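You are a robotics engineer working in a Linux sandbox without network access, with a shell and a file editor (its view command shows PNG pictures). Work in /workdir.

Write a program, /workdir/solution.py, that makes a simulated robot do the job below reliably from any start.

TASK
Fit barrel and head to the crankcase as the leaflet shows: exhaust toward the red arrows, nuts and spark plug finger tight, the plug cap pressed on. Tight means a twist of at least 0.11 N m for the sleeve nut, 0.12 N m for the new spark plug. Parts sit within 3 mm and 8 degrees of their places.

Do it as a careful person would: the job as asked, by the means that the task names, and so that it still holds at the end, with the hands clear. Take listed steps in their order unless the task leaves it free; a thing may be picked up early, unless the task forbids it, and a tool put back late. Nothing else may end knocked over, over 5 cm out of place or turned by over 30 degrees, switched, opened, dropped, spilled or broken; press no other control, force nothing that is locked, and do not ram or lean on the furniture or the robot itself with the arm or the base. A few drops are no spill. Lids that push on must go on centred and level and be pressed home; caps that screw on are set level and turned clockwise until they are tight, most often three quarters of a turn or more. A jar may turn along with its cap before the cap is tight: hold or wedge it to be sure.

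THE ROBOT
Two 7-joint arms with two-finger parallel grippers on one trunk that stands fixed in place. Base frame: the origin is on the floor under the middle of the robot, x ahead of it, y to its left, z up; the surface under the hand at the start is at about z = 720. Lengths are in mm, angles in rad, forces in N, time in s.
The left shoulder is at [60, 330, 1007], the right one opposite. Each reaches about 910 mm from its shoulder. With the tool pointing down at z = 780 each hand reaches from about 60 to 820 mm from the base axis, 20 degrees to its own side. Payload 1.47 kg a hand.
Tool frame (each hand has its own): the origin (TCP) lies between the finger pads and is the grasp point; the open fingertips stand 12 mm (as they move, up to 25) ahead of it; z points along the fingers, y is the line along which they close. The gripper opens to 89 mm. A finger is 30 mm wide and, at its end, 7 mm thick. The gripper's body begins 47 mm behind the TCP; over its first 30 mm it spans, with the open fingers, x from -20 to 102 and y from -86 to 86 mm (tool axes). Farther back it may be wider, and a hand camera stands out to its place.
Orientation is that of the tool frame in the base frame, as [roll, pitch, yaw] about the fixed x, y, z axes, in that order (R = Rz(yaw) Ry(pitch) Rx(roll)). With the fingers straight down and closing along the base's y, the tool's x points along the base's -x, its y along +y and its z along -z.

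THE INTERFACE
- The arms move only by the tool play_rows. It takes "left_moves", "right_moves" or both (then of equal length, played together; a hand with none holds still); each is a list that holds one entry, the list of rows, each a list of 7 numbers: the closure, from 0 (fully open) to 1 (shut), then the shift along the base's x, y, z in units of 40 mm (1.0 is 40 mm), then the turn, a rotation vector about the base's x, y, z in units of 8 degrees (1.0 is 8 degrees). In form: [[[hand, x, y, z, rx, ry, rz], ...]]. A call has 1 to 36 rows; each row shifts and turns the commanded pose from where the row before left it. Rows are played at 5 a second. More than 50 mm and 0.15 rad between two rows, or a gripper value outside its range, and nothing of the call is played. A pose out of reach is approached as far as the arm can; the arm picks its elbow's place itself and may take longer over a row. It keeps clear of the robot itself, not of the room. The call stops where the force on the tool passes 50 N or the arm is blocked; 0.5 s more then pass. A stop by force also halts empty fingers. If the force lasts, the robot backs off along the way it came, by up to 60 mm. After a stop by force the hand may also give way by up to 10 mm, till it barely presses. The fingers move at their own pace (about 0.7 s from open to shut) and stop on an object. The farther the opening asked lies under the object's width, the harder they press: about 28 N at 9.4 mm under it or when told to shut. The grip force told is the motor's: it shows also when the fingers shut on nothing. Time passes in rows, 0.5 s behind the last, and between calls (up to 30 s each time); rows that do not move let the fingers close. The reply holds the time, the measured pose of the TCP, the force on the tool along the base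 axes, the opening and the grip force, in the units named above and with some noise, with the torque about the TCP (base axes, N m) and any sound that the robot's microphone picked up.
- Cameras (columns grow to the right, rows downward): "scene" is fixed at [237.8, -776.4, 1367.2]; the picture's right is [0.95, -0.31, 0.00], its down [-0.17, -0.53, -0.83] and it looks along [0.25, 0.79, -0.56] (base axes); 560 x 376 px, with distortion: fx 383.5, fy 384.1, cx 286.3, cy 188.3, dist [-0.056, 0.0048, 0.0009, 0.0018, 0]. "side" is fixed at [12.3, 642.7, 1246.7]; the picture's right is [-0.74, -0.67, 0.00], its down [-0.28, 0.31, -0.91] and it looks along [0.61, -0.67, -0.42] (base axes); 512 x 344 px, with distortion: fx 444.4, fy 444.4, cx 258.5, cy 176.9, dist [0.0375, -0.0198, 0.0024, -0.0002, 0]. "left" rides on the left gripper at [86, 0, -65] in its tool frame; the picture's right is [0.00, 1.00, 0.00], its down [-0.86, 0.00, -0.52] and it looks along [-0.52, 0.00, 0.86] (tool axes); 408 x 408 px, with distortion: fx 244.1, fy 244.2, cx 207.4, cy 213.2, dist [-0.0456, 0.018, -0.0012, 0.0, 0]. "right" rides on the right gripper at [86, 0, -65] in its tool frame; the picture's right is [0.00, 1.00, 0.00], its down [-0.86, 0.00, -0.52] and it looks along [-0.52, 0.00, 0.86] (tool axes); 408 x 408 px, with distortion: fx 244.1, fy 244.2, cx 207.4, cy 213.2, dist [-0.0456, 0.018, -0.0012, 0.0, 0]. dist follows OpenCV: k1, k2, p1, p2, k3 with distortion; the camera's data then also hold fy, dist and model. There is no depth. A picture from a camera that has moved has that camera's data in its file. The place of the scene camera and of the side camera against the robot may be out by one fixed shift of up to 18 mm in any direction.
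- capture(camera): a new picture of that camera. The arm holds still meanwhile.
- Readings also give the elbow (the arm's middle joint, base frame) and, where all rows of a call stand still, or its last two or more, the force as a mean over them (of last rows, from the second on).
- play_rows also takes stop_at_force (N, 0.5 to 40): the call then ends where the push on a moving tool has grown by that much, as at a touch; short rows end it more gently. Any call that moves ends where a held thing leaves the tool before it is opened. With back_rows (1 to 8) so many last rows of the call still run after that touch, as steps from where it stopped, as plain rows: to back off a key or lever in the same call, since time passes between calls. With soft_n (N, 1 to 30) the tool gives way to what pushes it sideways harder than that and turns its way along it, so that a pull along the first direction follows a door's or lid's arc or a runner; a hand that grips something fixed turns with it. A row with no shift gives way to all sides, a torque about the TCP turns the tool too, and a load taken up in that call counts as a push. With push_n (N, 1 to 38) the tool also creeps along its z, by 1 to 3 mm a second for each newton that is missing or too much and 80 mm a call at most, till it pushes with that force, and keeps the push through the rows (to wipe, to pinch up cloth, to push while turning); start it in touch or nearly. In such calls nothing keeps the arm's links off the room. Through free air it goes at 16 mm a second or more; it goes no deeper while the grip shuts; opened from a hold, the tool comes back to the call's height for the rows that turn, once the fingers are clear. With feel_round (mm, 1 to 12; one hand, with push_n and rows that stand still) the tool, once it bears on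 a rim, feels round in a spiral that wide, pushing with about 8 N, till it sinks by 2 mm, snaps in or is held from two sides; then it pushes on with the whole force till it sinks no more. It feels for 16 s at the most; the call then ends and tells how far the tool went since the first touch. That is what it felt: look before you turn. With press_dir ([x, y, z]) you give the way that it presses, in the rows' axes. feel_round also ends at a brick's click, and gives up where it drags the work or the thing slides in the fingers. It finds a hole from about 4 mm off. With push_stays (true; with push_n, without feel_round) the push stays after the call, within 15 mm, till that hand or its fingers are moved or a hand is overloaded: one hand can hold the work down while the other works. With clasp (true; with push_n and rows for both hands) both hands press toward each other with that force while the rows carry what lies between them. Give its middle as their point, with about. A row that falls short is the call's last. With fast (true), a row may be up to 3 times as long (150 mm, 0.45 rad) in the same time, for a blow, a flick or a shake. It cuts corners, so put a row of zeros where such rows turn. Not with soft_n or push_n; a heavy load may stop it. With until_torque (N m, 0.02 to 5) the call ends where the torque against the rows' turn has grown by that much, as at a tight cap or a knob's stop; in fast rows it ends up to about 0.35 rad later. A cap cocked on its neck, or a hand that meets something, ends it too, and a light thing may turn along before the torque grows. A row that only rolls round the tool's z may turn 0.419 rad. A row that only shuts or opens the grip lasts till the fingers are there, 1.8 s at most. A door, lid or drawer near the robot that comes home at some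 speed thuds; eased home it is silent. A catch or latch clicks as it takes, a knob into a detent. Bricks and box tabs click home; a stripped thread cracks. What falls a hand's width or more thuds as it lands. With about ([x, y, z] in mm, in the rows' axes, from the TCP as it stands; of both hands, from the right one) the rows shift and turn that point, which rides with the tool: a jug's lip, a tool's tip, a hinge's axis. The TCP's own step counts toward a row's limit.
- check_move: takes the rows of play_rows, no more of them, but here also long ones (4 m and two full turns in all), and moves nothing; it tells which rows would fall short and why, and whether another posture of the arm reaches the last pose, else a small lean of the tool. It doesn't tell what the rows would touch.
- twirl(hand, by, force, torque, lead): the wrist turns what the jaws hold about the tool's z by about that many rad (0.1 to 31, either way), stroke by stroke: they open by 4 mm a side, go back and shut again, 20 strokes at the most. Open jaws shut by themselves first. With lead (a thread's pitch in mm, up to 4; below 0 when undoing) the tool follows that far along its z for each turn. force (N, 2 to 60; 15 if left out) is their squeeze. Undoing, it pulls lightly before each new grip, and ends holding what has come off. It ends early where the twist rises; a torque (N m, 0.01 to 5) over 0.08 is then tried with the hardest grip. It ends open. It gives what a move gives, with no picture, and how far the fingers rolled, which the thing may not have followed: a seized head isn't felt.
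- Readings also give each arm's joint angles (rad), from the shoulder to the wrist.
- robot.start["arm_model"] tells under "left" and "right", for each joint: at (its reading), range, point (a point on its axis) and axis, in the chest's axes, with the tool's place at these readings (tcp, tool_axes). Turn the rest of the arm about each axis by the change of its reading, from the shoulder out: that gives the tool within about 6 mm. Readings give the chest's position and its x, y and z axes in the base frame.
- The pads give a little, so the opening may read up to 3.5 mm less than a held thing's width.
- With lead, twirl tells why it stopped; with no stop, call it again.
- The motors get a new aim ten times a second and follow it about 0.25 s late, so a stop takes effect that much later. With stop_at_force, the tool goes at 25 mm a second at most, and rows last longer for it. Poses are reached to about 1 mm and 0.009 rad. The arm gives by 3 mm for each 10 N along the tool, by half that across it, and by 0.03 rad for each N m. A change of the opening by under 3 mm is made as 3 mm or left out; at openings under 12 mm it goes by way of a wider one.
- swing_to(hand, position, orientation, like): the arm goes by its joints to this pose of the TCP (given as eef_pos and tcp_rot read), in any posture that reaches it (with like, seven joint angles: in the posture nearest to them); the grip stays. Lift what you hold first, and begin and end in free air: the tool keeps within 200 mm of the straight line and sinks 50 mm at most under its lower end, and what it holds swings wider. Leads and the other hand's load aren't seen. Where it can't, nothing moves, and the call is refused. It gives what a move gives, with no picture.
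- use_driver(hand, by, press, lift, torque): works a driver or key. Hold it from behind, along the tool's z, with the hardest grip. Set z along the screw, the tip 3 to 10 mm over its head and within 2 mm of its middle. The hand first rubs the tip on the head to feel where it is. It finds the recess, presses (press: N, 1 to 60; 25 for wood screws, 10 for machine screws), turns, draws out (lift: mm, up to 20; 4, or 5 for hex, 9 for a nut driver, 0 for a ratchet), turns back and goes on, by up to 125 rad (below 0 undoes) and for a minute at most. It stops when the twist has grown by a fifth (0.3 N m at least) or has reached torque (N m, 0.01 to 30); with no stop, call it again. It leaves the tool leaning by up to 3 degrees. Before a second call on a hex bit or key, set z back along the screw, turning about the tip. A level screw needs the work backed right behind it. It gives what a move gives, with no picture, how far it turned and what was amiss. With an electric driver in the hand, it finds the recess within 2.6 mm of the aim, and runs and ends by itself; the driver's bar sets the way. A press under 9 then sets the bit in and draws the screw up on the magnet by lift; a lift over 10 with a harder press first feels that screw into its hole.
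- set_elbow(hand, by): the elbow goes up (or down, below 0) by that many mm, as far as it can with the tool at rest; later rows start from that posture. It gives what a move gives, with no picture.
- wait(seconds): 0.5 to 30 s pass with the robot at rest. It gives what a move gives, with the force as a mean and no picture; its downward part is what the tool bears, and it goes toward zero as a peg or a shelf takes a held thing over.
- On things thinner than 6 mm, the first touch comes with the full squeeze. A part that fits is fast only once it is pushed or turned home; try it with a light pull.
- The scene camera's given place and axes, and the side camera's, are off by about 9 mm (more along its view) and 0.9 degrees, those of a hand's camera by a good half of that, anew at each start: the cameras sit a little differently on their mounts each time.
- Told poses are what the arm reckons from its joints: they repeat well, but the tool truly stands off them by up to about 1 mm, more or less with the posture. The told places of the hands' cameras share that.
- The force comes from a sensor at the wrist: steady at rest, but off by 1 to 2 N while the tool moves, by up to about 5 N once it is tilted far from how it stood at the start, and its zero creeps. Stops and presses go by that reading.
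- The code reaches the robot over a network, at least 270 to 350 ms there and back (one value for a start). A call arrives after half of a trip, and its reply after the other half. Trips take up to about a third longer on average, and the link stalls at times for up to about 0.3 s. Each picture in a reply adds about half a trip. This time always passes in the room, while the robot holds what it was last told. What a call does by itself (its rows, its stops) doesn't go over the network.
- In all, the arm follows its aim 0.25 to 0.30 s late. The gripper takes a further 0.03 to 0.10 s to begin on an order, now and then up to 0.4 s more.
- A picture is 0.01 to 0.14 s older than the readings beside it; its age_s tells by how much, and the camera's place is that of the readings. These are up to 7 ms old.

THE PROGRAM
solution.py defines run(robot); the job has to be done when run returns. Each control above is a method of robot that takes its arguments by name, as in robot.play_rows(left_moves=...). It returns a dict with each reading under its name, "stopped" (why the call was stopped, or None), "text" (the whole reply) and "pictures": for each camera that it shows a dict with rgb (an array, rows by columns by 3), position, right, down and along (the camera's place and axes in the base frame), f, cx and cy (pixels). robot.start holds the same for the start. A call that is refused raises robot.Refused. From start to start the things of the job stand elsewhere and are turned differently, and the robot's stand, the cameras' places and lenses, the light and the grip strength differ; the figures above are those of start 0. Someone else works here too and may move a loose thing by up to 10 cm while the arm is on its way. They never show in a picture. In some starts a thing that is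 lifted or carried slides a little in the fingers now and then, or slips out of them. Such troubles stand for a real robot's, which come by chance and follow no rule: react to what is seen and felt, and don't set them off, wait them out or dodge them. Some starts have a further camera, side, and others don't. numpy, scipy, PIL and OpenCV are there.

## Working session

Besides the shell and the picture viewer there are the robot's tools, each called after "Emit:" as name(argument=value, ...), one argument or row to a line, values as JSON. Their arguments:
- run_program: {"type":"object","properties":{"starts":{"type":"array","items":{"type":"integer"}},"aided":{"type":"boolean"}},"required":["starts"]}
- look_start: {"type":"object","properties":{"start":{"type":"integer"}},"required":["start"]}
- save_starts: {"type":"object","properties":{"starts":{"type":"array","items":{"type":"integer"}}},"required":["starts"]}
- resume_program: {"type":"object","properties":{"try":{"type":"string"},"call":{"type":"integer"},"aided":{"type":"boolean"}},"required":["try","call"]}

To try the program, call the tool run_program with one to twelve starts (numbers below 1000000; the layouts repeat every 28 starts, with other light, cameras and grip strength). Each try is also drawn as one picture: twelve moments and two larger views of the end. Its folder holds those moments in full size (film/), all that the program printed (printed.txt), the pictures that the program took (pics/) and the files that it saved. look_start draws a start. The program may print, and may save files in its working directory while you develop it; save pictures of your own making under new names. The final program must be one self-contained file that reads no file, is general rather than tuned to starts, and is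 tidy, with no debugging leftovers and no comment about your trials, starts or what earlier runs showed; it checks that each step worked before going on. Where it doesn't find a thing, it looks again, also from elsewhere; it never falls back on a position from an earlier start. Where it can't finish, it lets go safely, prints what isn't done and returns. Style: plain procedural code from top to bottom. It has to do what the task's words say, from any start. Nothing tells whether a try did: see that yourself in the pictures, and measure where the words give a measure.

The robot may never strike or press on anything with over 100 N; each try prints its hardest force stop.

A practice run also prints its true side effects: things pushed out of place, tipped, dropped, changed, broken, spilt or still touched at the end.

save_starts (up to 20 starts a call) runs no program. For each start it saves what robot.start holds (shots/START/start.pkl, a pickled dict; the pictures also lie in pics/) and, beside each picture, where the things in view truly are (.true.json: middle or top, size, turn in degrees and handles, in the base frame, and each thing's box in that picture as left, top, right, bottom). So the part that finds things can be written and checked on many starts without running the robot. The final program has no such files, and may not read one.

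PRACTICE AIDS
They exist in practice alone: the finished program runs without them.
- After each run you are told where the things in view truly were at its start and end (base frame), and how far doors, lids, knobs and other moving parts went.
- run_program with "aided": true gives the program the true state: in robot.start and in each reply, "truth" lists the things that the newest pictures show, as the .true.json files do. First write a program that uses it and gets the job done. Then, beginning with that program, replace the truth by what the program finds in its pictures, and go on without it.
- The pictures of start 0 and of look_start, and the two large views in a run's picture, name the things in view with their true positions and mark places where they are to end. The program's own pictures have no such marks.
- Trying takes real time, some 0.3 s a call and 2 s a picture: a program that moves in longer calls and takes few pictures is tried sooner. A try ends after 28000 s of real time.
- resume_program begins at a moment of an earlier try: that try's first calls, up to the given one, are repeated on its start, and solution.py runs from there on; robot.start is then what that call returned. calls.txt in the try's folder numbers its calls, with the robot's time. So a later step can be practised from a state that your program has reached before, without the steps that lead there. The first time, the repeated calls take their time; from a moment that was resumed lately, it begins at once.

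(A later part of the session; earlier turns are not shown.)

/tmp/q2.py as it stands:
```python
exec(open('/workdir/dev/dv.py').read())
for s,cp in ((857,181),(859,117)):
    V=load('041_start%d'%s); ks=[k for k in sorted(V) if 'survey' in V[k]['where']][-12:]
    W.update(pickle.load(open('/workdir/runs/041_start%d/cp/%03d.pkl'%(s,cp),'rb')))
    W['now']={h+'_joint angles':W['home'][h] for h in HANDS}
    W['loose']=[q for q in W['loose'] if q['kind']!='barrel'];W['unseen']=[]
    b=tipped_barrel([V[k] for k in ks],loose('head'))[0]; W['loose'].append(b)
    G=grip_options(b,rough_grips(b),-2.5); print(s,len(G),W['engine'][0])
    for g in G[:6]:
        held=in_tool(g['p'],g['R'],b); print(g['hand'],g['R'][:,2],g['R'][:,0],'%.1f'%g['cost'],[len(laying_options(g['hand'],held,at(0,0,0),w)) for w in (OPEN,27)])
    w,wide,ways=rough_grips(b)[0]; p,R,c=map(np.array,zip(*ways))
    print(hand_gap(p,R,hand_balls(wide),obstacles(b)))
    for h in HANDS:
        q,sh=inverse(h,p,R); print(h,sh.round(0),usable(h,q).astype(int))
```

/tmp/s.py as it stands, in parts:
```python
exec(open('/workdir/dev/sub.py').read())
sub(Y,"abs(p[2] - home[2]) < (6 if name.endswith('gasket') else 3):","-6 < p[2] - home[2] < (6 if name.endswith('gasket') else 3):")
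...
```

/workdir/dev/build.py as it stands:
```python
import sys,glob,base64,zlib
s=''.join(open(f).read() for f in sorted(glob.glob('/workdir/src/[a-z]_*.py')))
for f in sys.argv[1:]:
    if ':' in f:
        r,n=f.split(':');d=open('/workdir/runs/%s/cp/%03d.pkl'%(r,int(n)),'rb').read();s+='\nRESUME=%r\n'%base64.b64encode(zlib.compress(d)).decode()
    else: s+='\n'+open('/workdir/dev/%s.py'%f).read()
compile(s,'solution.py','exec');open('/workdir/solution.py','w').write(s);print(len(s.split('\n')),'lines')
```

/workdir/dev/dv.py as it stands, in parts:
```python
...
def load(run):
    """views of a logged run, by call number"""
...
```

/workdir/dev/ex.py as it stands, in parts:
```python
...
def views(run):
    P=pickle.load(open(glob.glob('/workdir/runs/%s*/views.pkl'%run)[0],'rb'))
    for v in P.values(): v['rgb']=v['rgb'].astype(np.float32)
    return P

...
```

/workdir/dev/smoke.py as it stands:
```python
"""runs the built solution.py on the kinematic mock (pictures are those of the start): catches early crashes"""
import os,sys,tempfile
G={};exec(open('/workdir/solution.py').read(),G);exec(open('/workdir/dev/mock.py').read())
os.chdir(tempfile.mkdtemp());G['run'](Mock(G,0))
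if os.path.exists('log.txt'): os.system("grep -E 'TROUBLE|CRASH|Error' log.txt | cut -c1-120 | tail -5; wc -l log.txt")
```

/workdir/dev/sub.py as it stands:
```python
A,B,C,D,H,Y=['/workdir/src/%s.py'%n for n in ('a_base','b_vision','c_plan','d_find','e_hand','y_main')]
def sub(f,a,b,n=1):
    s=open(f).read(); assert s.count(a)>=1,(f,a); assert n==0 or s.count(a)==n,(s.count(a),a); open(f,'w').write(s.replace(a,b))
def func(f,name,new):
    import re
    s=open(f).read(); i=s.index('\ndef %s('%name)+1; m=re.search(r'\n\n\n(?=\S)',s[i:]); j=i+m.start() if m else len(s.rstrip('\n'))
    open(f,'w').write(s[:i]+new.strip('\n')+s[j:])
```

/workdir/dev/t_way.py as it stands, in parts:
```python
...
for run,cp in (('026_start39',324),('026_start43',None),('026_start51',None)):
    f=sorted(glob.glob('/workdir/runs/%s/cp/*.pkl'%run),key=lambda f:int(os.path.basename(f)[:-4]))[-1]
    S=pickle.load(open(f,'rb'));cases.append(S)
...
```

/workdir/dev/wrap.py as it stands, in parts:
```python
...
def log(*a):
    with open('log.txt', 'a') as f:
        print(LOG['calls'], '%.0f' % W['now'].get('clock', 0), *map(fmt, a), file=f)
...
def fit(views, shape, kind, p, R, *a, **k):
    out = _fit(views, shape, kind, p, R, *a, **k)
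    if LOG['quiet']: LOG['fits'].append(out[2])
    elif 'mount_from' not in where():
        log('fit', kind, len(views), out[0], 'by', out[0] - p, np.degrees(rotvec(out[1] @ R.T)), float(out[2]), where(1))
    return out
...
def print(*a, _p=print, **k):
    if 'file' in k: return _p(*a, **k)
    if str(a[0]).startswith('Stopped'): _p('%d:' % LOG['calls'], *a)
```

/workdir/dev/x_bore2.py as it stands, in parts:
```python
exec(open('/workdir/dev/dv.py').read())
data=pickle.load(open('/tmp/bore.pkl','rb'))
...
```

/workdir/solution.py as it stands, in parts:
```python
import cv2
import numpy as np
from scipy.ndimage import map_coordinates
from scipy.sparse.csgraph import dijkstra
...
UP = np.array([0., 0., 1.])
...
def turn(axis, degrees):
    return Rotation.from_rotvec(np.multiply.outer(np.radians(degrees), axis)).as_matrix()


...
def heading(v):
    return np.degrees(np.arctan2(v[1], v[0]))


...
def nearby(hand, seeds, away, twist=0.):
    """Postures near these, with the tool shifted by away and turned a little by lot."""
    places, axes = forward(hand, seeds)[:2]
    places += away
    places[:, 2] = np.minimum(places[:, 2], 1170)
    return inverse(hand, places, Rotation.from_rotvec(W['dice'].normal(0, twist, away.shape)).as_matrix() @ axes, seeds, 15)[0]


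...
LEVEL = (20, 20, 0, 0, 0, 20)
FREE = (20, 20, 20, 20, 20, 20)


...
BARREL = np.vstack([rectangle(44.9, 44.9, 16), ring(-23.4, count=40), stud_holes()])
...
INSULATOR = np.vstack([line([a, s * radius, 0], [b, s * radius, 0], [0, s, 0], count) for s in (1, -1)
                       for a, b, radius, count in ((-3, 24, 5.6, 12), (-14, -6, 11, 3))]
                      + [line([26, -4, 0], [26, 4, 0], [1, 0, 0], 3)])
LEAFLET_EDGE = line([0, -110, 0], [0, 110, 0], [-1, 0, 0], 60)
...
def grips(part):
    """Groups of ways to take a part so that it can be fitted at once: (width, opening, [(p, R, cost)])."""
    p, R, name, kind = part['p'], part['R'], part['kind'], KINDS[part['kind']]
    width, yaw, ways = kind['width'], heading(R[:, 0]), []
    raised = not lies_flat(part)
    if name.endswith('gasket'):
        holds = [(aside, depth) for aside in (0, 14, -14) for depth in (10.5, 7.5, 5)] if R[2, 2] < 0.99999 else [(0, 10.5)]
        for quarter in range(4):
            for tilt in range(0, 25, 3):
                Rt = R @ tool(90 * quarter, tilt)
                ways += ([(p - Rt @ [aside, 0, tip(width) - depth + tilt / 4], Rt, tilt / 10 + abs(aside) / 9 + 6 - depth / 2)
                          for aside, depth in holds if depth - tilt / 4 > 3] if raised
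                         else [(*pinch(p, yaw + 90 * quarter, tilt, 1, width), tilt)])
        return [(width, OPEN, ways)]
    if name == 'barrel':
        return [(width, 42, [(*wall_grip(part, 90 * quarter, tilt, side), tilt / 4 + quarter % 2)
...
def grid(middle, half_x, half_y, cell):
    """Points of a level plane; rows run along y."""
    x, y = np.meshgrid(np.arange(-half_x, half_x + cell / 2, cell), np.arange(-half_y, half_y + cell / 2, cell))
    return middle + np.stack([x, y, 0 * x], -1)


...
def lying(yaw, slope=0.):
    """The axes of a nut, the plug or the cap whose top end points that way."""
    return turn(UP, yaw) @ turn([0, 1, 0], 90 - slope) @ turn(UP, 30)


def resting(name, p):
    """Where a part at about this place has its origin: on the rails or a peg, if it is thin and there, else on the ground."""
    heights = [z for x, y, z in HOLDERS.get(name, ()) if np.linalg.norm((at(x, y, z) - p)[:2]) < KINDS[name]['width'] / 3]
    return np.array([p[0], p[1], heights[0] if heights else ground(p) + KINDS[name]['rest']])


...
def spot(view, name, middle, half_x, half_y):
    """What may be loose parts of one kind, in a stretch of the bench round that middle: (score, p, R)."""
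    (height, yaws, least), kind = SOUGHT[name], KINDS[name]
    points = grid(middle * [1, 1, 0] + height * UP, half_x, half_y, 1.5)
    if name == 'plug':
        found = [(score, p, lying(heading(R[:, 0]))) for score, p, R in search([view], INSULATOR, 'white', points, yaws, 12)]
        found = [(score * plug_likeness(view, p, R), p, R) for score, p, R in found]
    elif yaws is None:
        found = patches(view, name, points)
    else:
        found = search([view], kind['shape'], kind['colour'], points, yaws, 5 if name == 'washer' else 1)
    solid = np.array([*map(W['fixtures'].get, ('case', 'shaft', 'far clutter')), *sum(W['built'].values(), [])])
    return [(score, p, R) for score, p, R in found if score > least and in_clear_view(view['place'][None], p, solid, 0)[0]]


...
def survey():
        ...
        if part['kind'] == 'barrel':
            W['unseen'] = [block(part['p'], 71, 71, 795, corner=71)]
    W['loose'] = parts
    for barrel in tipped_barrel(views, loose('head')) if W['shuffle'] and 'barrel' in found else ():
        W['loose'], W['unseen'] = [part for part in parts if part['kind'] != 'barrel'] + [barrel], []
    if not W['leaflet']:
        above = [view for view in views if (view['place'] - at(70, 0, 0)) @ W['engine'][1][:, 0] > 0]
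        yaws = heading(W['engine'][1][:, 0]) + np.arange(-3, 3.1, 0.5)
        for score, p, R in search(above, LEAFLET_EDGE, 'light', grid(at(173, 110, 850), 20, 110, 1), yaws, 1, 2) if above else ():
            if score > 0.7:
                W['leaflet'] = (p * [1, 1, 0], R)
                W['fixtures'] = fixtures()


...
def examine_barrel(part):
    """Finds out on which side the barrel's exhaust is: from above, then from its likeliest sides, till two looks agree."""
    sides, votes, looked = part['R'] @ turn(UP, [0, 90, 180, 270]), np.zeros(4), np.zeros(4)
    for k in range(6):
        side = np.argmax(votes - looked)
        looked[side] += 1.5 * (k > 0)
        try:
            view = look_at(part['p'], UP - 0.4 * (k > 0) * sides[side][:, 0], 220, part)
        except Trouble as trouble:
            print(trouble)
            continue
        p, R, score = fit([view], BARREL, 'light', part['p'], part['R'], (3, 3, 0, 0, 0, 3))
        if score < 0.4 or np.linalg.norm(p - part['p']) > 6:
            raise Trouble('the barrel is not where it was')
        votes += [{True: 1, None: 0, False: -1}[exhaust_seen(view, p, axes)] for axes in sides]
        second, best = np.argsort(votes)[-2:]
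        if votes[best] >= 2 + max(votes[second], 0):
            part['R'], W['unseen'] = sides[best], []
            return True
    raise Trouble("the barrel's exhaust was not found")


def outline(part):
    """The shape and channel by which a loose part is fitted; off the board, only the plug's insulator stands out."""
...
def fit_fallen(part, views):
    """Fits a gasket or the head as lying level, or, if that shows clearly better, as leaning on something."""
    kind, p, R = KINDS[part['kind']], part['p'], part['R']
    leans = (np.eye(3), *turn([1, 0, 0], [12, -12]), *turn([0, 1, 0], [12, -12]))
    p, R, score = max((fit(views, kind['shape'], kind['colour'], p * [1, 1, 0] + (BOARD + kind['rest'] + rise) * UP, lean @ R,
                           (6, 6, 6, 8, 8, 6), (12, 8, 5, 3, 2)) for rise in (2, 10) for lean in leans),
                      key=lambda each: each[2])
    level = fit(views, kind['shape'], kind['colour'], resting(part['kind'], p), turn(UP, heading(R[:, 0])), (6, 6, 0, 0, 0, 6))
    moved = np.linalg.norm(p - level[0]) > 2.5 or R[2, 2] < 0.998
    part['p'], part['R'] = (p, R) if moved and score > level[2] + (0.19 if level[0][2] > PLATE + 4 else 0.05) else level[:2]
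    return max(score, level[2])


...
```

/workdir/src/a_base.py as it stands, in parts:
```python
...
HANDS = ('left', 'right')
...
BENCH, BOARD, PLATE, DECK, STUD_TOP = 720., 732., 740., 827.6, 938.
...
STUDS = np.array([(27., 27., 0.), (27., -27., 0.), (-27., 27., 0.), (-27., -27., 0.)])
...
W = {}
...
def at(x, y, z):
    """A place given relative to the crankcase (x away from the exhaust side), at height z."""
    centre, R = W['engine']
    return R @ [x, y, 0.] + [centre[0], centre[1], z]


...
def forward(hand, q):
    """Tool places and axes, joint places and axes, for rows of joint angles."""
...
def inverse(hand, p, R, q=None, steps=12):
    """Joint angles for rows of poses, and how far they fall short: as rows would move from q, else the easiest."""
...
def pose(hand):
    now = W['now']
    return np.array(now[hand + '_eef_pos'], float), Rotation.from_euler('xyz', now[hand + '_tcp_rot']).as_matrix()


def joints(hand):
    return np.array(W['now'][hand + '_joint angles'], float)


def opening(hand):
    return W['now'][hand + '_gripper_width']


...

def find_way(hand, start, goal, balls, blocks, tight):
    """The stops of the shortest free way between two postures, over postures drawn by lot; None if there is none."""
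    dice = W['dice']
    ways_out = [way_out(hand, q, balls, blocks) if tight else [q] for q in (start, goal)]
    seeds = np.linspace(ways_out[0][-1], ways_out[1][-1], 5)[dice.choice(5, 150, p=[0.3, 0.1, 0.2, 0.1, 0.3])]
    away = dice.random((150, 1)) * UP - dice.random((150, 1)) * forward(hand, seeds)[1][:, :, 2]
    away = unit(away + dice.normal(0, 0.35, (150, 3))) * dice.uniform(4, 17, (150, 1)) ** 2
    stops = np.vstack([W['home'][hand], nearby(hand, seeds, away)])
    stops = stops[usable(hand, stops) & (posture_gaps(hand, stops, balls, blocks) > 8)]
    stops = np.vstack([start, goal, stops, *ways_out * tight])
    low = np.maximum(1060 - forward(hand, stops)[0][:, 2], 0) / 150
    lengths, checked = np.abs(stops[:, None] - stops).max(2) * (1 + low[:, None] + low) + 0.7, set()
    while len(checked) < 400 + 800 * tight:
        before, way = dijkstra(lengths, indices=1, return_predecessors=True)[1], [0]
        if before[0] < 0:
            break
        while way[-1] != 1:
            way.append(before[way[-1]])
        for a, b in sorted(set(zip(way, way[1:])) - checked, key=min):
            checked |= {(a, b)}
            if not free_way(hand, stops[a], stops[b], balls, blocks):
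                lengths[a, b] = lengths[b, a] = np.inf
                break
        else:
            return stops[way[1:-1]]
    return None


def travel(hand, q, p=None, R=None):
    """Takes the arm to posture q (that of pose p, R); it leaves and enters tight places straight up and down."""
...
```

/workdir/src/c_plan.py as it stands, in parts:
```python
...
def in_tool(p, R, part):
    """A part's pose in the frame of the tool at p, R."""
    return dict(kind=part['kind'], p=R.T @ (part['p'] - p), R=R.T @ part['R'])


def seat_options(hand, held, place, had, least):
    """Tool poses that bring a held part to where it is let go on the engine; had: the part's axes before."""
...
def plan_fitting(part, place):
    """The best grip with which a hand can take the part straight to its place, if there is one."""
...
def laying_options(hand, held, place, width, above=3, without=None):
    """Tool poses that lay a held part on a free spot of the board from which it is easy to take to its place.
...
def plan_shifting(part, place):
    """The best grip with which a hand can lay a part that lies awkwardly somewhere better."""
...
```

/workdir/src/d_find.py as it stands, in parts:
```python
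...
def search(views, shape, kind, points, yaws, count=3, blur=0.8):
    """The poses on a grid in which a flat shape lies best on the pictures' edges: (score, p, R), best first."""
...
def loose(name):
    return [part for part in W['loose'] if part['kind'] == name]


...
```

```bash
cd /workdir; sed -n '/^86 /,/^131 /p' runs/045_start1135/log.txt | grep -v "look \|fit " | cut -c1-110 | sed -n '1,70p'; echo ...; sed -n '/^149 /,/^205 /p' runs/045_start1135/log.txt | grep -v "look \|fit " | cut -c1-110 | head -64
```

```text
86 149 . l [691 55.9 1015.6] [0.5 -0.7 -6] 0.02 w26.9/28 settle<feel_on 
87 150 . l [690.5 56.1 1015.7] [0.8 -1.7 -5.5] 0.06 w26.9/28 settle<feel_on 
88 151 . l [690.6 56.2 1015.7] [0.8 -1.9 -5.5] 0.06 w26.9/28 slide<feel_on 
89 153 . l [690.1 57.2 1015.4] [0.8 -1.1 -4.2] 0.04 w26.9/28 slide<feel_on 
90 154 . l [690.1 57.2 1015.4] [1.4 0.4 -2.9] 0.04 w26.9/28 slide<feel_on 
91 156 . l [690.1 57.4 1015.2] [1.3 0.6 -1.2] 0.04 w26.9/28 slide<feel_on 
92 165 . l [690 53.7 967.1] [0.4 -0.3 -4.2] 0.00 w26.9/28 feel_on<put_on 
93 166 . l [690 53.7 967.1] [2 1.6 -4.2] -0.01 w26.9/28 slide<put_on 
94 168 . l [690.2 54 959.8] [2.3 2.1 -2.6] -0.05 w26.9/28 slide<put_on 
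95 171 . l [690.2 54.4 952.1] [1.3 2.6 -2.5] -0.08 w26.9/28 slide<put_on 
96 173 . l [690.4 54.5 943.1] [1.4 2.5 -2.8] -0.03 w26.9/28 slide<put_on 
97 175 . l [690.1 54.5 935] [1.4 2.6 -2.8] -0.02 w26.9/28 slide<put_on 
98 177 . l [690.2 54.4 927.4] [1.9 2.5 -2.7] -0.02 w26.9/28 slide<put_on 
99 179 . l [690 54.2 919.5] [1.6 2.8 -2.6] 0.00 w26.9/28 slide<put_on 
100 181 . l [690.1 54.2 917.9] [1.1 1.4 -4.1] 0.00 w26.9/28 slide<put_on  row 5 : FORCE
101 183 . l [690.1 54.3 917.9] [0.6 0 -4.8] 0.04 w26.9/28 slide<put_on  row 5 : FORCE
102 183 load barrel [692.3 23.4 913.8] tilt 1 by [0.3 0.1 -0.5] [-0.4 -0.5 0.1] 0.54 0.62
103 185 . l [690.3 54.3 918.3] [0.3 -1.1 -9.2] 0.07 w26.9/28 put_on 
104 186 . l [690.4 54.5 920.5] [-0.3 -1 -7.7] 0.01 w26.9/27 slide<put_on 
105 188 . l [690.7 54.5 918.1] [-5.9 1.9 2.2] 0.01 w26.9/28 slide<put_on  row 6 : FORCE
106 190 . l [690.6 54.5 918.1] [-4.4 1.2 4.5] -0.02 w26.9/28 slide<put_on 
107 190 load barrel [692.7 23.7 914.1] tilt 0 by [-0.1 0.2 -0.2] [0 -0.3 0.1] 0.58 0.60
108 193 . l [691.2 54.7 918] [-3.2 1.8 1.6] -0.08 w26.9/28 put_on 
109 194 . l [691.1 54.7 918] [-3.5 1.4 2.2] -0.07 w26.9/27 slide<put_on 
110 196 . l [691.1 54.8 917.9] [-7.3 3.2 11.7] -0.08 w26.9/27 slide<put_on 
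111 198 . l [691.4 54.8 917.6] [-12 5.5 19.7] -0.18 w26.9/28 slide<put_on 
112 198 load barrel [692.9 23.9 914] tilt 0 by [-0.3 0 0.1] [0.1 0.5 0.1] 0.58 0.61
113 200 . l [691.5 54.7 917.6] [-8.3 4.8 16.8] -0.29 w26.9/28 put_on 
114 202 . l [691.5 54.7 917.6] [-8.1 4.6 16.7] -0.28 w26.9/28 slide<put_on 
115 204 . l [691.7 54.5 913.5] [-11 5.7 21] -0.28 w26.9/28 slide<put_on 
116 205 . l [692.6 54.7 903.8] [-1.7 1.5 -2] 0.01 w26.9/28 slide<put_on  row 5 : FORCE
117 207 . l [692.6 54.7 903.8] [-3.1 2.2 0.5] 0.01 w26.9/28 slide<put_on 
118 209 . l [692.6 54.6 903.9] [-4.2 2.7 2.9] -0.02 w26.9/27 slide<put_on 
119 210 . l [692.7 54.6 903.8] [-5.2 3.2 5.3] -0.03 w26.9/28 slide<put_on 
120 212 . l [692.8 54.6 903.8] [-10.1 5.7 9.5] -0.08 w26.9/28 slide<put_on 
121 214 . l [692.8 54.6 903.8] [-11.2 6.1 11.9] -0.10 w26.9/28 slide<put_on 
122 215 . l [692.9 54.5 903.8] [-9.2 5.1 13.7] -0.11 w26.9/28 slide<put_on 
123 217 . l [692.9 54.5 903.8] [-10.3 5.5 16] -0.11 w26.9/28 slide<put_on 
124 219 . l [693 54.5 903.8] [-11.4 6 18.4] -0.14 w26.9/28 slide<put_on 
125 220 . l [693.1 54.5 903.7] [-10.5 5.5 20.9] -0.16 w26.9/28 slide<put_on 
126 222 . l [693.1 54.5 903.7] [-11.2 5.8 22.5] -0.17 w26.9/28 slide<put_on 
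127 224 . l [693.4 54.6 903.7] [-9.8 5.1 24.2] -0.20 w26.9/27 slide<put_on 
128 225 . l [693.5 54.6 903.7] [-11.2 5.7 26.6] -0.21 w26.9/28 slide<put_on 
129 227 . l [693.6 54.6 903.6] [-12.5 6.3 29] -0.21 w26.9/28 slide<put_on 
130 227 load barrel [694.3 23.7 907.9] tilt 1 by [-0.6 0 7.5] [0.4 0.6 0.2] 0.23 0.52
130 227 TROUBLE the barrel did not slide down put_on
131 229 . l [693.7 54.6 903.6] [-12.1 6.2 28.9] -0.23 w26.9/28 get_clear<recover 
...
149 262 . l [691.4 51.6 986.4] [3.7 2.6 -6.9] 0.13 w26.9/28 slide<put_on 
150 264 . l [691.5 52 980.1] [2.6 3.2 -5.8] 0.14 w26.9/28 slide<put_on 
151 266 . l [691.4 52.8 973.5] [3.1 4.2 -4] 0.11 w26.9/28 slide<put_on 
152 268 . l [691.8 53.3 965.4] [0.7 5.8 -3.6] 0.05 w26.9/28 slide<put_on 
153 270 . l [691.7 53.6 958.3] [3 4.7 -3.4] 0.08 w26.9/27 slide<put_on 
154 273 . l [691.8 53.8 951.2] [3.6 4.1 -2.1] 0.04 w26.9/28 slide<put_on 
155 275 . l [691.8 54 946.9] [2.4 4.7 2] 0.11 w26.9/28 slide<put_on 
156 277 . l [691.9 54.1 934.9] [2.9 4.7 -1.4] 0.09 w26.9/28 slide<put_on 
157 279 . l [691.6 54.1 927] [2.8 4.7 -1.8] 0.14 w26.9/28 slide<put_on 
158 281 . l [691.6 54.3 919.5] [4.4 2.7 -2] 0.18 w26.9/28 slide<put_on 
159 283 . l [691.8 53.6 912.4] [4.8 2.5 -1.8] 0.19 w26.9/28 slide<put_on 
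160 285 . l [691.7 54 909.5] [-2.4 6 4.9] 0.15 w26.9/28 slide<put_on 
161 285 load barrel [692.7 22.9 911.3] tilt 0 by [0 -0.1 0.2] [-0.5 0.5 0] 0.54 0.58
162 287 . l [691.7 53.9 909.5] [-1.5 5.6 2.5] 0.12 w26.9/28 put_on 
163 288 . l [691.7 53.9 909.4] [-0.2 5 2.3] 0.18 w26.9/28 slide<put_on 
164 290 . l [691.7 53.9 909.4] [-1.5 5.4 11.5] 0.21 w26.9/28 slide<put_on 
165 292 . l [692 53.8 904.1] [1.9 0.5 -3.4] 0.06 w26.9/28 slide<put_on  row 4 : the force on the tool passed i
166 294 . l [692 53.8 904.1] [-3.1 2.1 6.3] 0.05 w26.9/28 slide<put_on 
167 296 . l [692 53.8 904] [-6.1 4.6 15.7] 0.01 w26.9/27 slide<put_on 
168 296 load barrel [692.9 22.8 906.3] tilt 1 by [0 0 0.2] [0.1 0.5 -0.1] 0.55 0.56
169 298 . l [692.1 53.8 904] [-6.1 4 12.2] 0.00 w26.9/28 put_on 
170 300 . l [692.2 53.8 904] [-5.9 4 12.2] 0.06 w26.9/28 slide<put_on 
171 302 . l [692.3 53.7 904] [-10.3 6 21.7] -0.02 w26.9/28 slide<put_on 
172 304 . l [692.3 53.7 903.9] [-11.9 6.5 30.6] -0.03 w26.9/28 slide<put_on 
173 304 load barrel [693.2 22.7 906.3] tilt 1 by [0 0 0] [0.1 0.1 0] 0.59 0.59
173 304 TROUBLE the barrel did not slide down put_on
174 306 . l [692.4 53.7 903.9] [-11.5 6.3 30.5] -0.02 w26.9/28 get_clear<recover 
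175 309 . l [691.6 53.8 905.2] [2.6 -0.7 -2.2] 0.23 w26.9/27 get_clear<recover  row 10 : FORCE
176 311 . l [691 54.1 916] [3.2 -1.2 -5.4] 0.31 w26.9/28 get_clear<recover  row 6 : FORCE
177 313 . l [691 54.1 917.1] [4.3 -1.5 -6.9] 0.27 w26.9/28 get_clear<recover  row 6 : FORCE
178 315 . l [690.3 54.8 918.7] [1.9 0.4 -7.9] 0.27 w26.9/28 get_clear<recover  row 6 : FORCE
179 321 . l [693.3 54 925.7] [1.3 1.5 -9.3] -0.07 w27.1/28 get_clear<recover  row 21 : the arm was blocked
180 323 . l [693.3 53.6 926.3] [8.4 -1.2 -20.2] 0.05 w27.1/28 get_clear<recover 
181 325 . l [693.8 54 927] [-1.1 0.6 -1.9] 0.00 w36.7/0 jaws<get_clear 
182 327 . l [631.7 74.4 1059.8] [0.4 0 -0.1] 0.01 w36.7/0 travel<look_at 
183 329 . l [624.5 275.7 974.7] [0.3 -0.5 -0.2] 0.02 w36.7/0 travel<look_at 
184 331 . l [624.9 275.5 974.9] [0.4 -0.4 -0.3] 0.01 w88.8/0 jaws<look_at 
186 334 . l [727.9 120.1 959.5] [0.3 -0.3 -0.8] 0.01 w88.8/0 travel<look_at 
188 338 . l [728.3 120.7 967.7] [0.5 0.2 -0.7] -0.03 w88.8/0 travel<look_at 
189 339 . l [665.4 -58.3 1045.7] [0.3 0.4 -0.5] -0.03 w88.8/0 travel<look_at 
190 340 . l [746.1 6.6 976] [0.1 0.7 -1] -0.03 w88.8/0 travel<look_at 
191 342 . l [746 7.7 959.3] [0.7 0.4 -0.8] -0.04 w88.8/0 travel<look_at 
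193 345 . l [746.2 8.2 975] [0.8 0.4 -1] -0.04 w88.8/0 travel<look_at 
194 347 . l [579.9 -202.9 959.7] [0.6 0.2 -0.6] -0.02 w88.8/0 travel<look_at 
196 351 . l [537.7 5.6 974.4] [0.3 -0.2 -0.3] 0.01 w88.8/0 travel<look_at 
198 355 . l [510.9 332 994.6] [0.6 -0.3 -0.2] -0.01 w88.8/0 travel<look_at 
200 359 . l [514.6 156.2 993.9] [0.3 -0.5 -0.6] 0.00 w88.8/0 travel<look_at 
202 363 . l [249.3 560.4 1096.8] [0 0.1 -0.8] 0.00 w88.8/0 travel<park 
203 365 . r [709.1 -267.7 959.1] [0.5 0.4 -0.5] -0.02 w88.8/0 travel<look_at 
205 369 . r [551.1 -264.9 993.2] [0.2 -0.3 -0.3] 0.03 w88.8/0 travel<look_at 
```

```bash
cd /workdir; cat > dev/carry.py <<'E'
"""carry.py make: collects carries from checkpoints; carry.py: replays them through travel"""
import sys
exec(open('/workdir/dev/dv.py').read())
if sys.argv[1:]==['make']:
    out=[]
    for d in sorted(glob.glob('/workdir/runs/045_*')+glob.glob('/workdir/runs/040_*')):
        for f in sorted(glob.glob(d+'/cp/*.pkl')):
            S=pickle.load(open(f,'rb'))
            if S['shuffle'] or S['held']: continue
            W.update(S); name=W['wanted'][0]
            if not loose(name) or len(W['wanted']) in (8,9,4,5): continue
            W['now']={h+'_joint angles':W['home'][h] for h in HANDS}
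            place = at(*STUDS[4 - W['wanted'].count(name)]) if name in ('washer', 'nut') else at(0, 0, 0)
            part=loose(name)[0]; W['unseen']=[]
            try:
                g=plan_fitting(part,place); fitting=bool(g); g=g or plan_shifting(part,place)
            except Trouble: continue
            W['held']=held=dict(in_tool(g['p'],g['R'],part),hand=g['hand'],had=part['R']); W['loose']=[e for e in W['loose'] if e is not part]
            o=seat_options(g['hand'],held,place,part['R'],-2.5) if fitting else laying_options(g['hand'],held,place,g['width'])
            if o: out.append((d[-8:],fitting,pickle.dumps({k:v for k,v in W.items()}),g,o[0]))
    pickle.dump(out,open('/workdir/dev/carries.pkl','wb')); print(len(out)); sys.exit()
def goto(hand,q):
    track.append(np.linspace(joints(hand),q,int(np.abs(q-joints(hand)).max()/0.02)+2)); put(hand,q)
def put(hand,q):
    p,R=(v[0] for v in forward(hand,q[None])[:2]); W['now'].update({hand+'_joint angles':q,hand+'_eef_pos':p,hand+'_tcp_rot':Rotation.from_matrix(R).as_euler('xyz')})
def swing(hand,q,p=None,R=None): goto(hand,q)
def must_move(hand,p,R=None,**k): goto(hand,inverse(hand,p[None],(pose(hand)[1] if R is None else R)[None],joints(hand))[0][0])
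res={}
for d,fitting,S,g,o in pickle.load(open('/workdir/dev/carries.pkl','rb')):
    W.update(pickle.loads(S)); hand=g['hand']; track=[]; put(hand,g['q']); W['now'][hand+'_gripper_width']=g['width']; t0=time.process_time()
    try: travel(hand,o['q'],o['p'],o['R'])
    except Trouble as e: print(d,e); continue
    p,R=forward(hand,np.vstack(track))[:2]; x,y,z=((p+R@W['held']['p']-at(-30,0,BOARD))@W['engine'][1]).T
    out=np.maximum(abs(x)-165,abs(y)-390); front=-x-165
    res.setdefault((W['held']['kind'],fitting),[]).append((out.max()>0,front.max()>0,(out>0).mean(),(front>0).mean(),z.mean(),z.max(),len(z)*.02,len(track),time.process_time()-t0))
print('kind fit n | any-out any-front share-out share-front zmean zmax rad moves cpu')
for k,v in res.items(): print(k,len(v),np.mean(v,0),'%.1f'%np.max(v,0)[-1])
E
time python dev/carry.py make; python dev/carry.py
```

```text
228
kind fit n | any-out any-front share-out share-front zmean zmax rad moves cpu
('base gasket', True) 23 [  0.     0.     0.     0.   189.2  263.91   1.14   4.     0.16] 0.3
('barrel', True) 23 [  0.     0.     0.     0.   269.85 333.     1.27   2.96   0.11] 0.3
('head gasket', True) 23 [  0.09   0.     0.01   0.   206.98 281.11   2.09   4.35   0.08] 0.1
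('head', True) 22 [  0.     0.     0.     0.   194.2  288.69   1.44   3.05   0.08] 0.2
('washer', True) 46 [  0.     0.     0.     0.   198.33 283.73   1.22   4.     0.09] 0.3
('nut', True) 35 [  0.14   0.06   0.03   0.01 269.72 344.38   3.32   4.86   0.08] 0.2
('plug', False) 2 [  0.     0.     0.     0.   127.62 201.15   1.43   2.5    0.07] 0.1
('cap', True) 15 [  0.2    0.07   0.02   0.01 277.74 332.52   3.76   4.13   0.11] 0.3
('cap', False) 7 [  0.     0.     0.     0.   144.25 223.43   1.74   2.86   0.36] 2.0
('plug', True) 20 [  0.2    0.     0.03   0.   266.27 333.34   3.36   4.4    0.1 ] 0.2
('nut', False) 11 [  0.36   0.09   0.11   0.03 213.51 303.65   3.33   3.82   0.28] 1.2
('head', False) 1 [  0.     0.     0.     0.   133.49 229.29   1.52   3.     0.09] 0.1
real	1m50.513s
user	1m49.718s
sys	0m0.521s
```

```bash
cd /workdir; cat > /tmp/q.py <<'E'
import pickle,glob,re,numpy as np
np.set_printoptions(precision=0,suppress=True)
for d in sorted(glob.glob('runs/0[34][0-9]_*')):
    try: L=open(d+'/log.txt').read().split('\n')
    except: continue
    cps={int(f[-8:-4].strip('/')):f for f in glob.glob(d+'/cp/*.pkl')}
    for i,l in enumerate(L):
        if 'TROUBLE' in l and 'left the tool' in l and 'travel' in l:
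            n=int(l.split()[0])
            if n not in cps: continue
            S=pickle.load(open(cps[n],'rb'))
            if not S['held'] or S['held']['kind'] not in ('nut','plug','cap'): continue
            k=S['held']['kind']; P=[np.array(re.search(r'\[(.*?)\]',x)[1].split(),float) for x in L[:i] if ' . ' in x][-2:]
            V=pickle.load(open(d+'/views.pkl','rb'))['views']
            v=next((v for v in V if v['call']>n and 'survey' not in v['where'] and 'examine' in v['where']),None)
            old=[q['p'] for q in S['loose'] if q['kind']==k]
            new=[q['p']-S['engine'][0] for q in (v['loose'] if v else []) if q['kind']==k and all(np.linalg.norm(q['p']-o)>20 for o in old)]
            print(d[5:],k,P[0]-S['engine'][0],'->',P[1]-S['engine'][0],'found',new)
E
python /tmp/q.py
```

```text
031_start91 nut [-133.   70.  785.] -> [-84. 173. 785.] found [array([-89., 159., 740.])]
031_start91 nut [-103. -332.  801.] -> [-106. -317. 1040.] found [array([-137., -277.,  740.])]
035_start121 nut [ -57. -358.  793.] -> [  -9. -334.  834.] found [array([ -26., -349.,  740.])]
035_start129 nut [-105. -400. 1065.] -> [-118.  -80. 1054.] found [array([-192., -177.,  740.])]
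040_start578 nut [ 121. -228.  786.] -> [ 121. -228.  794.] found [array([ 123., -228.,  740.])]
045_start1121 cap [-176. -304. 1039.] -> [ -63. -232. 1107.] found [array([ -16., -239.,  742.])]
045_start1127 nut [ -15. -219. 1039.] -> [ -30. -141. 1042.] found [array([  -7., -160.,  740.])]
045_start1127 plug [  15. -345.  793.] -> [  11. -219.  984.] found [array([  46., -199.,  742.])]
045_start1127 cap [-216. -224. 1071.] -> [ -87.  -53. 1070.] found []
045_start1135 nut [ -85. -352.  794.] -> [   9. -254. 1050.] found [array([  49., -231.,  740.])]
045_start1135 nut [-165. -311.  793.] -> [-155. -322.  926.] found [array([-149., -310.,  740.])]
045_start1140 nut [-175. -162.  794.] -> [-222. -162.  864.] found []
```

```bash
cd /workdir; cat > /tmp/e.py <<'E'
exec(open('/workdir/dev/sub.py').read())
sub(A,'''def find_way(hand, start''','''def overhang(hand, q):
    """How far toward the board's front or side edges, or beyond them, the hand has its load in these postures."""
    if not W['held'] or W['held']['hand'] != hand:
        return np.zeros(len(q))
    p, R = forward(hand, q)[:2]
    x, y, _ = ((p + R @ W['held']['p'] - at(0, 0, 0)) @ W['engine'][1]).T
    return np.maximum(np.maximum(-x - 80, np.abs(y) - 290), 0)


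def find_way(hand, start''')
sub(A,'''    """The stops of the shortest free way between two postures, over postures drawn by lot; None if there is none."""''',
'''    """The stops of a short free way between two postures, over postures drawn by lot; None if there is none.

    Ways are preferred that keep the hand high and its load well over the board."""''')
sub(A,'''    lengths, checked = np.abs(stops[:, None] - stops).max(2) * (1 + low[:, None] + low) + 0.7, set()
''','''    edge = (overhang(hand, (stops[:, None] + stops).reshape(-1, 7) / 2).reshape(len(stops), -1) / 40) ** 2
    toll = low + edge.diagonal() / 2
    lengths, checked = np.abs(stops[:, None] - stops).max(2) * (1 + toll[:, None] + toll + edge) + 0.7, set()
''')
sub('/workdir/dev/carry.py',"(out.max()>0,front.max()>0,(out>0).mean(),(front>0).mean(),","(out.max()>0,front.max()>0,100*(out>-40).mean(),100*(front>-50).mean(),")
E
cp src/a_base.py /tmp/a_old.py; python /tmp/e.py; cp src/a_base.py /tmp/a_new.py;  cp /tmp/a_old.py src/a_base.py; python dev/carry.py | grep -v "gasket\|head\|washer"; cp /tmp/a_new.py src/a_base.py; python dev/carry.py
```

```text
kind fit n | any-out any-front share-out share-front zmean zmax rad moves cpu
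('barrel', True) 23 [  0.     0.     0.     0.13 269.85 333.     1.27   2.96   0.11] 0.3
('nut', True) 35 [  0.14   0.06  11.77   8.05 269.72 344.38   3.32   4.86   0.08] 0.2
('plug', False) 2 [  0.     0.     6.74   2.98 127.62 201.15   1.43   2.5    0.08] 0.1
('cap', True) 15 [  0.2    0.07   8.72   4.92 277.74 332.52   3.76   4.13   0.11] 0.3
('cap', False) 7 [  0.     0.     5.78   7.42 144.25 223.43   1.74   2.86   0.4 ] 2.2
('plug', True) 20 [  0.2    0.    10.62   5.94 266.27 333.34   3.36   4.4    0.1 ] 0.2
('nut', False) 11 [  0.36   0.09  26.99   5.08 213.51 303.65   3.33   3.82   0.28] 1.2
kind fit n | any-out any-front share-out share-front zmean zmax rad moves cpu
('base gasket', True) 23 [  0.     0.     0.47   0.   189.2  263.91   1.14   4.     0.22] 0.4
('barrel', True) 23 [  0.     0.     0.     0.13 270.03 336.98   1.26   2.96   0.16] 0.4
('head gasket', True) 23 [  0.     0.     1.26   0.   205.35 281.59   2.02   4.39   0.13] 0.2
('head', True) 22 [  0.     0.     2.61   0.   183.78 259.87   1.39   3.05   0.15] 0.3
('washer', True) 46 [  0.     0.     0.91   0.   198.71 284.98   1.22   4.02   0.14] 0.4
('nut', True) 35 [  0.06   0.     4.62   0.47 261.58 338.78   3.28   5.09   0.13] 0.2
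('plug', False) 2 [  0.     0.     6.74   1.92 146.76 230.1    1.52   3.     0.14] 0.1
('cap', True) 15 [  0.07   0.     3.24   0.18 279.88 342.31   3.74   4.6    0.15] 0.4
('cap', False) 7 [  0.     0.     2.81   2.64 138.15 206.47   1.82   3.     0.3 ] 1.3
('plug', True) 20 [  0.1    0.     3.24   0.44 255.46 330.76   3.35   4.75   0.17] 0.7
('nut', False) 11 [  0.27   0.    21.56   0.4  203.79 294.66   3.35   4.     0.31] 1.2
('head', False) 1 [  0.     0.     0.    13.25 152.52 226.17   1.66   4.     0.21] 0.2
```

```bash
cd /workdir; cat dev/ends.py | head -20; python dev/ends.py 045 | cut -c1-200; grep -c "HEARD.*snap" runs/045_*/log.txt | tr '\n' ' '
```

```text
import re,sys,glob
for f in sorted(sum([glob.glob('/workdir/runs/%s*/log.txt'%a) for a in sys.argv[1:]],[])):
    cur=[];out=[]
    for l in open(f):
        m=re.search(r'^(\d+) .*\. . \[(.*?)\] \[(.*?)\] (\S+) w([\d.]+)/(\d+) (\S+)(.*)',l)
        if m and 'screw_in' in m[7] and ('arc' in m[7] or m[7].startswith('jaws')):
            if int(m[6])>=5: cur.append('%s/%s%s'%(m[4].replace('0.','.'),m[5],'!'*bool(m[8].strip())));g=m[6]
            else: last=cur;op=m[4];cur=[]
        if 'DONE nut' in l or 'DONE plug' in l: out.append(' '.join(last[-4:])+' >'+op.replace('0.','.'))
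    if out: print(f.split('/')[-2][9:],g+'N',' | '.join(out))
1121 28N .14/15.2 .17/15.7 .18/15.7 >-.01 | .21/14.4 >.00 | .12/14.1 .13/14.1 .18/14.4 >-.01 | .06/14.7! .20/15.2 >-.01 | .09/21.6! .42/22.1 >-.02
1122 28N .03/15.1! .11/15.1 .20/15.7 >-.02 | .03/15.1! .14/15.1 .17/15.7 >-.02 | .16/14.8 .17/15.1 .17/15.1 .23/15.7 >.00 | .10/14.3 .21/14.8 >-.02 | .06/20.7! .19/20.7 .20/20.7 >-.01
1123 28N .17/14.5 .18/14.8 .20/14.8 .17/15.1 >.02 | -.10/14.5 .00/13.9 .19/14.5 .22/14.5 >.03 | -.03/13.9! .17/14.5 .19/14.8 >.00 | .05/14.5! .18/14.8 >-.01 | .25/23.6 >.04
1127 27N .07/13.9! .11/14.5 .12/14.9 .12/15.2 >-.06 | .18/14.5! .24/14.9 >.03 | .10/13.9 .13/14.5 .15/14.5 .20/14.5 >-.01 | .16/14.9 .14/14.9 .21/15.2 >-.02 | .07/21.1! .38/21.4 >-.02
1129 28N .18/14.0 .15/14.0 .18/14.4 .22/14.4 >.00 | .09/14.4! .19/14.8 >-.01 | -.08/14.0! .20/14.0 .21/14.4 .24/14.4 >.02 | -.08/14.8 -.10/14.4 .10/14.4! .22/14.8 >.00 | .14/21.2! .44/21.6 >.01
1130 28N .01/14.1! .15/14.4 .18/14.4 >-.01 | .08/14.4! .19/14.7 >-.02 | .03/14.7! .18/15.4 >-.01 | -.06/15.4 -.06/14.7 .09/14.4! .20/14.7 >-.02 | .07/22.1! .44/22.4 >-.03
1131 28N .13/14.4 .15/14.4 .15/14.8 .11/15.2 >-.03 | .08/14.4! .16/14.8 .14/14.8 .14/15.2 >-.03 | .13/14.1 .16/14.4 .14/14.8 .17/14.8 >-.03 | -.10/14.8 -.07/14.4 .10/14.4! .19/14.8 >-.02 | .17/23.7 .2
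1132 28N .05/14.1! .26/14.4 >.01 | -.10/14.4 -.04/14.1 .19/14.4 >-.01 | .06/14.4! .26/14.4 >.02 | -.05/14.1 .19/14.1 >.00 | .44/21.1 >.00
1133 28N .03/14.1! .22/14.4 >.00 | .23/15.6 >.00 | .05/14.8! .19/15.2 .20/15.2 .22/15.6 >.01 | -.09/14.1! .21/14.1 >.00 | -.14/23.6! .14/23.6 .18/23.6 >.00
1135 28N .18/14.4 .14/14.9 .17/14.9 .12/15.1 >-.02 | .03/13.9! .07/14.4 .14/14.9 .10/15.1 >-.05 | .05/13.9! .11/13.9 .10/13.9 .19/13.9 >-.02 | -.06/14.4 -.01/13.9 .22/13.9 .30/14.4 >.05 | -.22/20.9! .
1139 22N .10/14.4! .15/14.8 .16/15.1 >.00 | .09/14.4! .13/14.8 .16/14.8 .16/15.1 >.00 | .11/14.4! .15/14.8 .18/14.8 .13/15.1 >.02 | .15/14.4 .15/14.8 .15/15.1 >.00 | .07/22.0! .36/22.0 >-.01
1140 24N -.05/14.8 -.08/14.4 .03/13.9! .22/14.4 >.02 | .11/13.9! .23/14.4 >-.01 | -.07/14.8 -.10/14.4 .13/14.4! .18/14.8 >.00
runs/045_start1121/log.txt:1 runs/045_start1122/log.txt:1 runs/045_start1123/log.txt:1 runs/045_start1127/log.txt:0 runs/045_start1129/log.txt:1 runs/045_start1130/log.txt:1 runs/045_start1131/log.txt:1 runs/045_start1132/log.txt:1 runs/045_start1133/log.txt:1 runs/045_start1135/log.txt:1 runs/045_start1139/log.txt:1 runs/045_start1140/log.txt:0 
```

```bash
cd /workdir; cat > /tmp/e.py <<'E'
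exec(open('/workdir/dev/sub.py').read())
sub(A,'''import cv2
import numpy as np
''','''"""Builds up the engine: base gasket, barrel, head gasket, head, four washers and nuts, spark plug and plug cap.

The hands' cameras find the crankcase and the loose parts. Each part is taken, measured in the fingers, felt onto its
place and looked at there. After a trouble the hand is freed, the board is looked over anew and the step is tried again.
Lengths are in mm, forces in N, torques in N m; angles are in degrees, but for joint angles and rotation vectors.
"""
import cv2
import numpy as np
''')
E
python /tmp/e.py; python dev/build.py; python - <<'E'
import ast,re
s=open('/workdir/solution.py').read(); t=ast.parse(s)
names=[n.name for n in t.body if isinstance(n,(ast.FunctionDef,ast.ClassDef))]+[x.id for n in t.body if isinstance(n,ast.Assign) for tg in n.targets for x in ast.walk(tg) if isinstance(x,ast.Name)]
used={n.id for n in ast.walk(t) if isinstance(n,ast.Name) and isinstance(n.ctx,ast.Load)}
print('unused',[n for n in names if n not in used],'dups',[n for n in set(names) if names.count(n)>1])
for f in [n for n in t.body if isinstance(n,ast.FunctionDef)]:
    st={x.id for x in ast.walk(f) if isinstance(x,ast.Name) and isinstance(x.ctx,ast.Store)}|{a.arg for a in f.args.args}
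    ld={x.id for x in ast.walk(f) if isinstance(x,ast.Name) and isinstance(x.ctx,ast.Load)}
    if st-ld-{'_'}: print(f.name,st-ld-{'_'})
print('long',sum(len(l)>125 for l in s.split('\n')),max(map(len,s.split('\n'))))
print([l for l in s.split('\n') if re.search(r'\b(open\(|truth|pickle|trial|debug|checkpoint|TODO)',l)])
print(sorted(set(re.findall(r"W\['(\w+)'\]",s))))
E
grep -n "print(" solution.py | wc -l; awk 'length>125{print FILENAME": "FNR": "length}' src/*.py
```

```text
1994 lines
unused ['FREE'] dups []
examine_barrel {'R'}
long 6 130
[]
['arm', 'asked', 'built', 'busy', 'dice', 'engine', 'exhaust', 'fixtures', 'heard', 'held', 'home', 'leaflet', 'loose', 'mount', 'now', 'placed', 'robot', 'shuffle', 'unseen', 'wanted', 'wood']
9
src/a_base.py: 410: 127
src/c_plan.py: 125: 126
src/d_find.py: 118: 126
src/d_find.py: 229: 130
src/d_find.py: 357: 126
src/d_find.py: 360: 127
```

```bash
cd /workdir; cat > /tmp/e.py <<'E'
exec(open('/workdir/dev/sub.py').read())
sub(B,"FREE = (20, 20, 20, 20, 20, 20)\n","")
sub(D,"p, R, score = fit([view], BARREL, 'light', part['p'], part['R'], (3, 3, 0, 0, 0, 3))","p, _, score = fit([view], BARREL, 'light', part['p'], part['R'], (3, 3, 0, 0, 0, 3))")
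sub(A,"""    return inverse(hand, places, Rotation.from_rotvec(W['dice'].normal(0, twist, away.shape)).as_matrix() @ axes, seeds, 15)[0]""",
"""    axes = Rotation.from_rotvec(W['dice'].normal(0, twist, away.shape)).as_matrix() @ axes
    return inverse(hand, places, axes, seeds, 15)[0]""")
sub(C,"""        holds = [(aside, depth) for aside in (0, 14, -14) for depth in (10.5, 7.5, 5)] if R[2, 2] < 0.99999 else [(0, 10.5)]
""","""        level = R[2, 2] >= 0.99999
        holds = [(0, 10.5)] if level else [(aside, depth) for aside in (0, 14, -14) for depth in (10.5, 7.5, 5)]
""")
sub(D,"""        found = [(score, p, lying(heading(R[:, 0]))) for score, p, R in search([view], INSULATOR, 'white', points, yaws, 12)]
""","""        found = search([view], INSULATOR, 'white', points, yaws, 12)
        found = [(score, p, lying(heading(R[:, 0]))) for score, p, R in found]
""")
sub(D,"""        for score, p, R in search(above, LEAFLET_EDGE, 'light', grid(at(173, 110, 850), 20, 110, 1), yaws, 1, 2) if above else ():
""","""        shelf = grid(at(173, 110, 850), 20, 110, 1)
        for score, p, R in search(above, LEAFLET_EDGE, 'light', shelf, yaws, 1, 2) if above else ():
""")
sub(D,"""    p, R, score = max((fit(views, kind['shape'], kind['colour'], p * [1, 1, 0] + (BOARD + kind['rest'] + rise) * UP, lean @ R,
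                           (6, 6, 6, 8, 8, 6), (12, 8, 5, 3, 2)) for rise in (2, 10) for lean in leans),
                      key=lambda each: each[2])
    level = fit(views, kind['shape'], kind['colour'], resting(part['kind'], p), turn(UP, heading(R[:, 0])), (6, 6, 0, 0, 0, 6))
""","""    p, R, score = max((fit(views, *outline(part), p * [1, 1, 0] + (BOARD + kind['rest'] + rise) * UP, lean @ R,
                           (6, 6, 6, 8, 8, 6), (12, 8, 5, 3, 2)) for rise in (2, 10) for lean in leans),
                      key=lambda each: each[2])
    level = fit(views, *outline(part), resting(part['kind'], p), turn(UP, heading(R[:, 0])), (6, 6, 0, 0, 0, 6))
""")
E
python /tmp/e.py; grep -n "FREE" src/*.py dev/smoke.py dev/m_late.py dev/wrap.py; python dev/build.py wrap; python dev/smoke.py 2>&1 | tail -1; python dev/m_late.py 2>&1 | tail -2; python /tmp/q2.py 2>&1 | head -2; python dev/build.py; python -c "import solution"; cp solution.py dev/final_a.py
```

```text
2093 lines
130: Stopped: the work was not found. Not done: base gasket, barrel, head gasket, head, washer, washer, washer, washer, nut, nut, nut, nut, plug, cap.
ok
ok2
857 60 [643.22 -25.31   0.  ]
left [ 0.06  0.51 -0.86] [-0.19 -0.84 -0.51] 0.2 [36, 36]
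1997 lines
```

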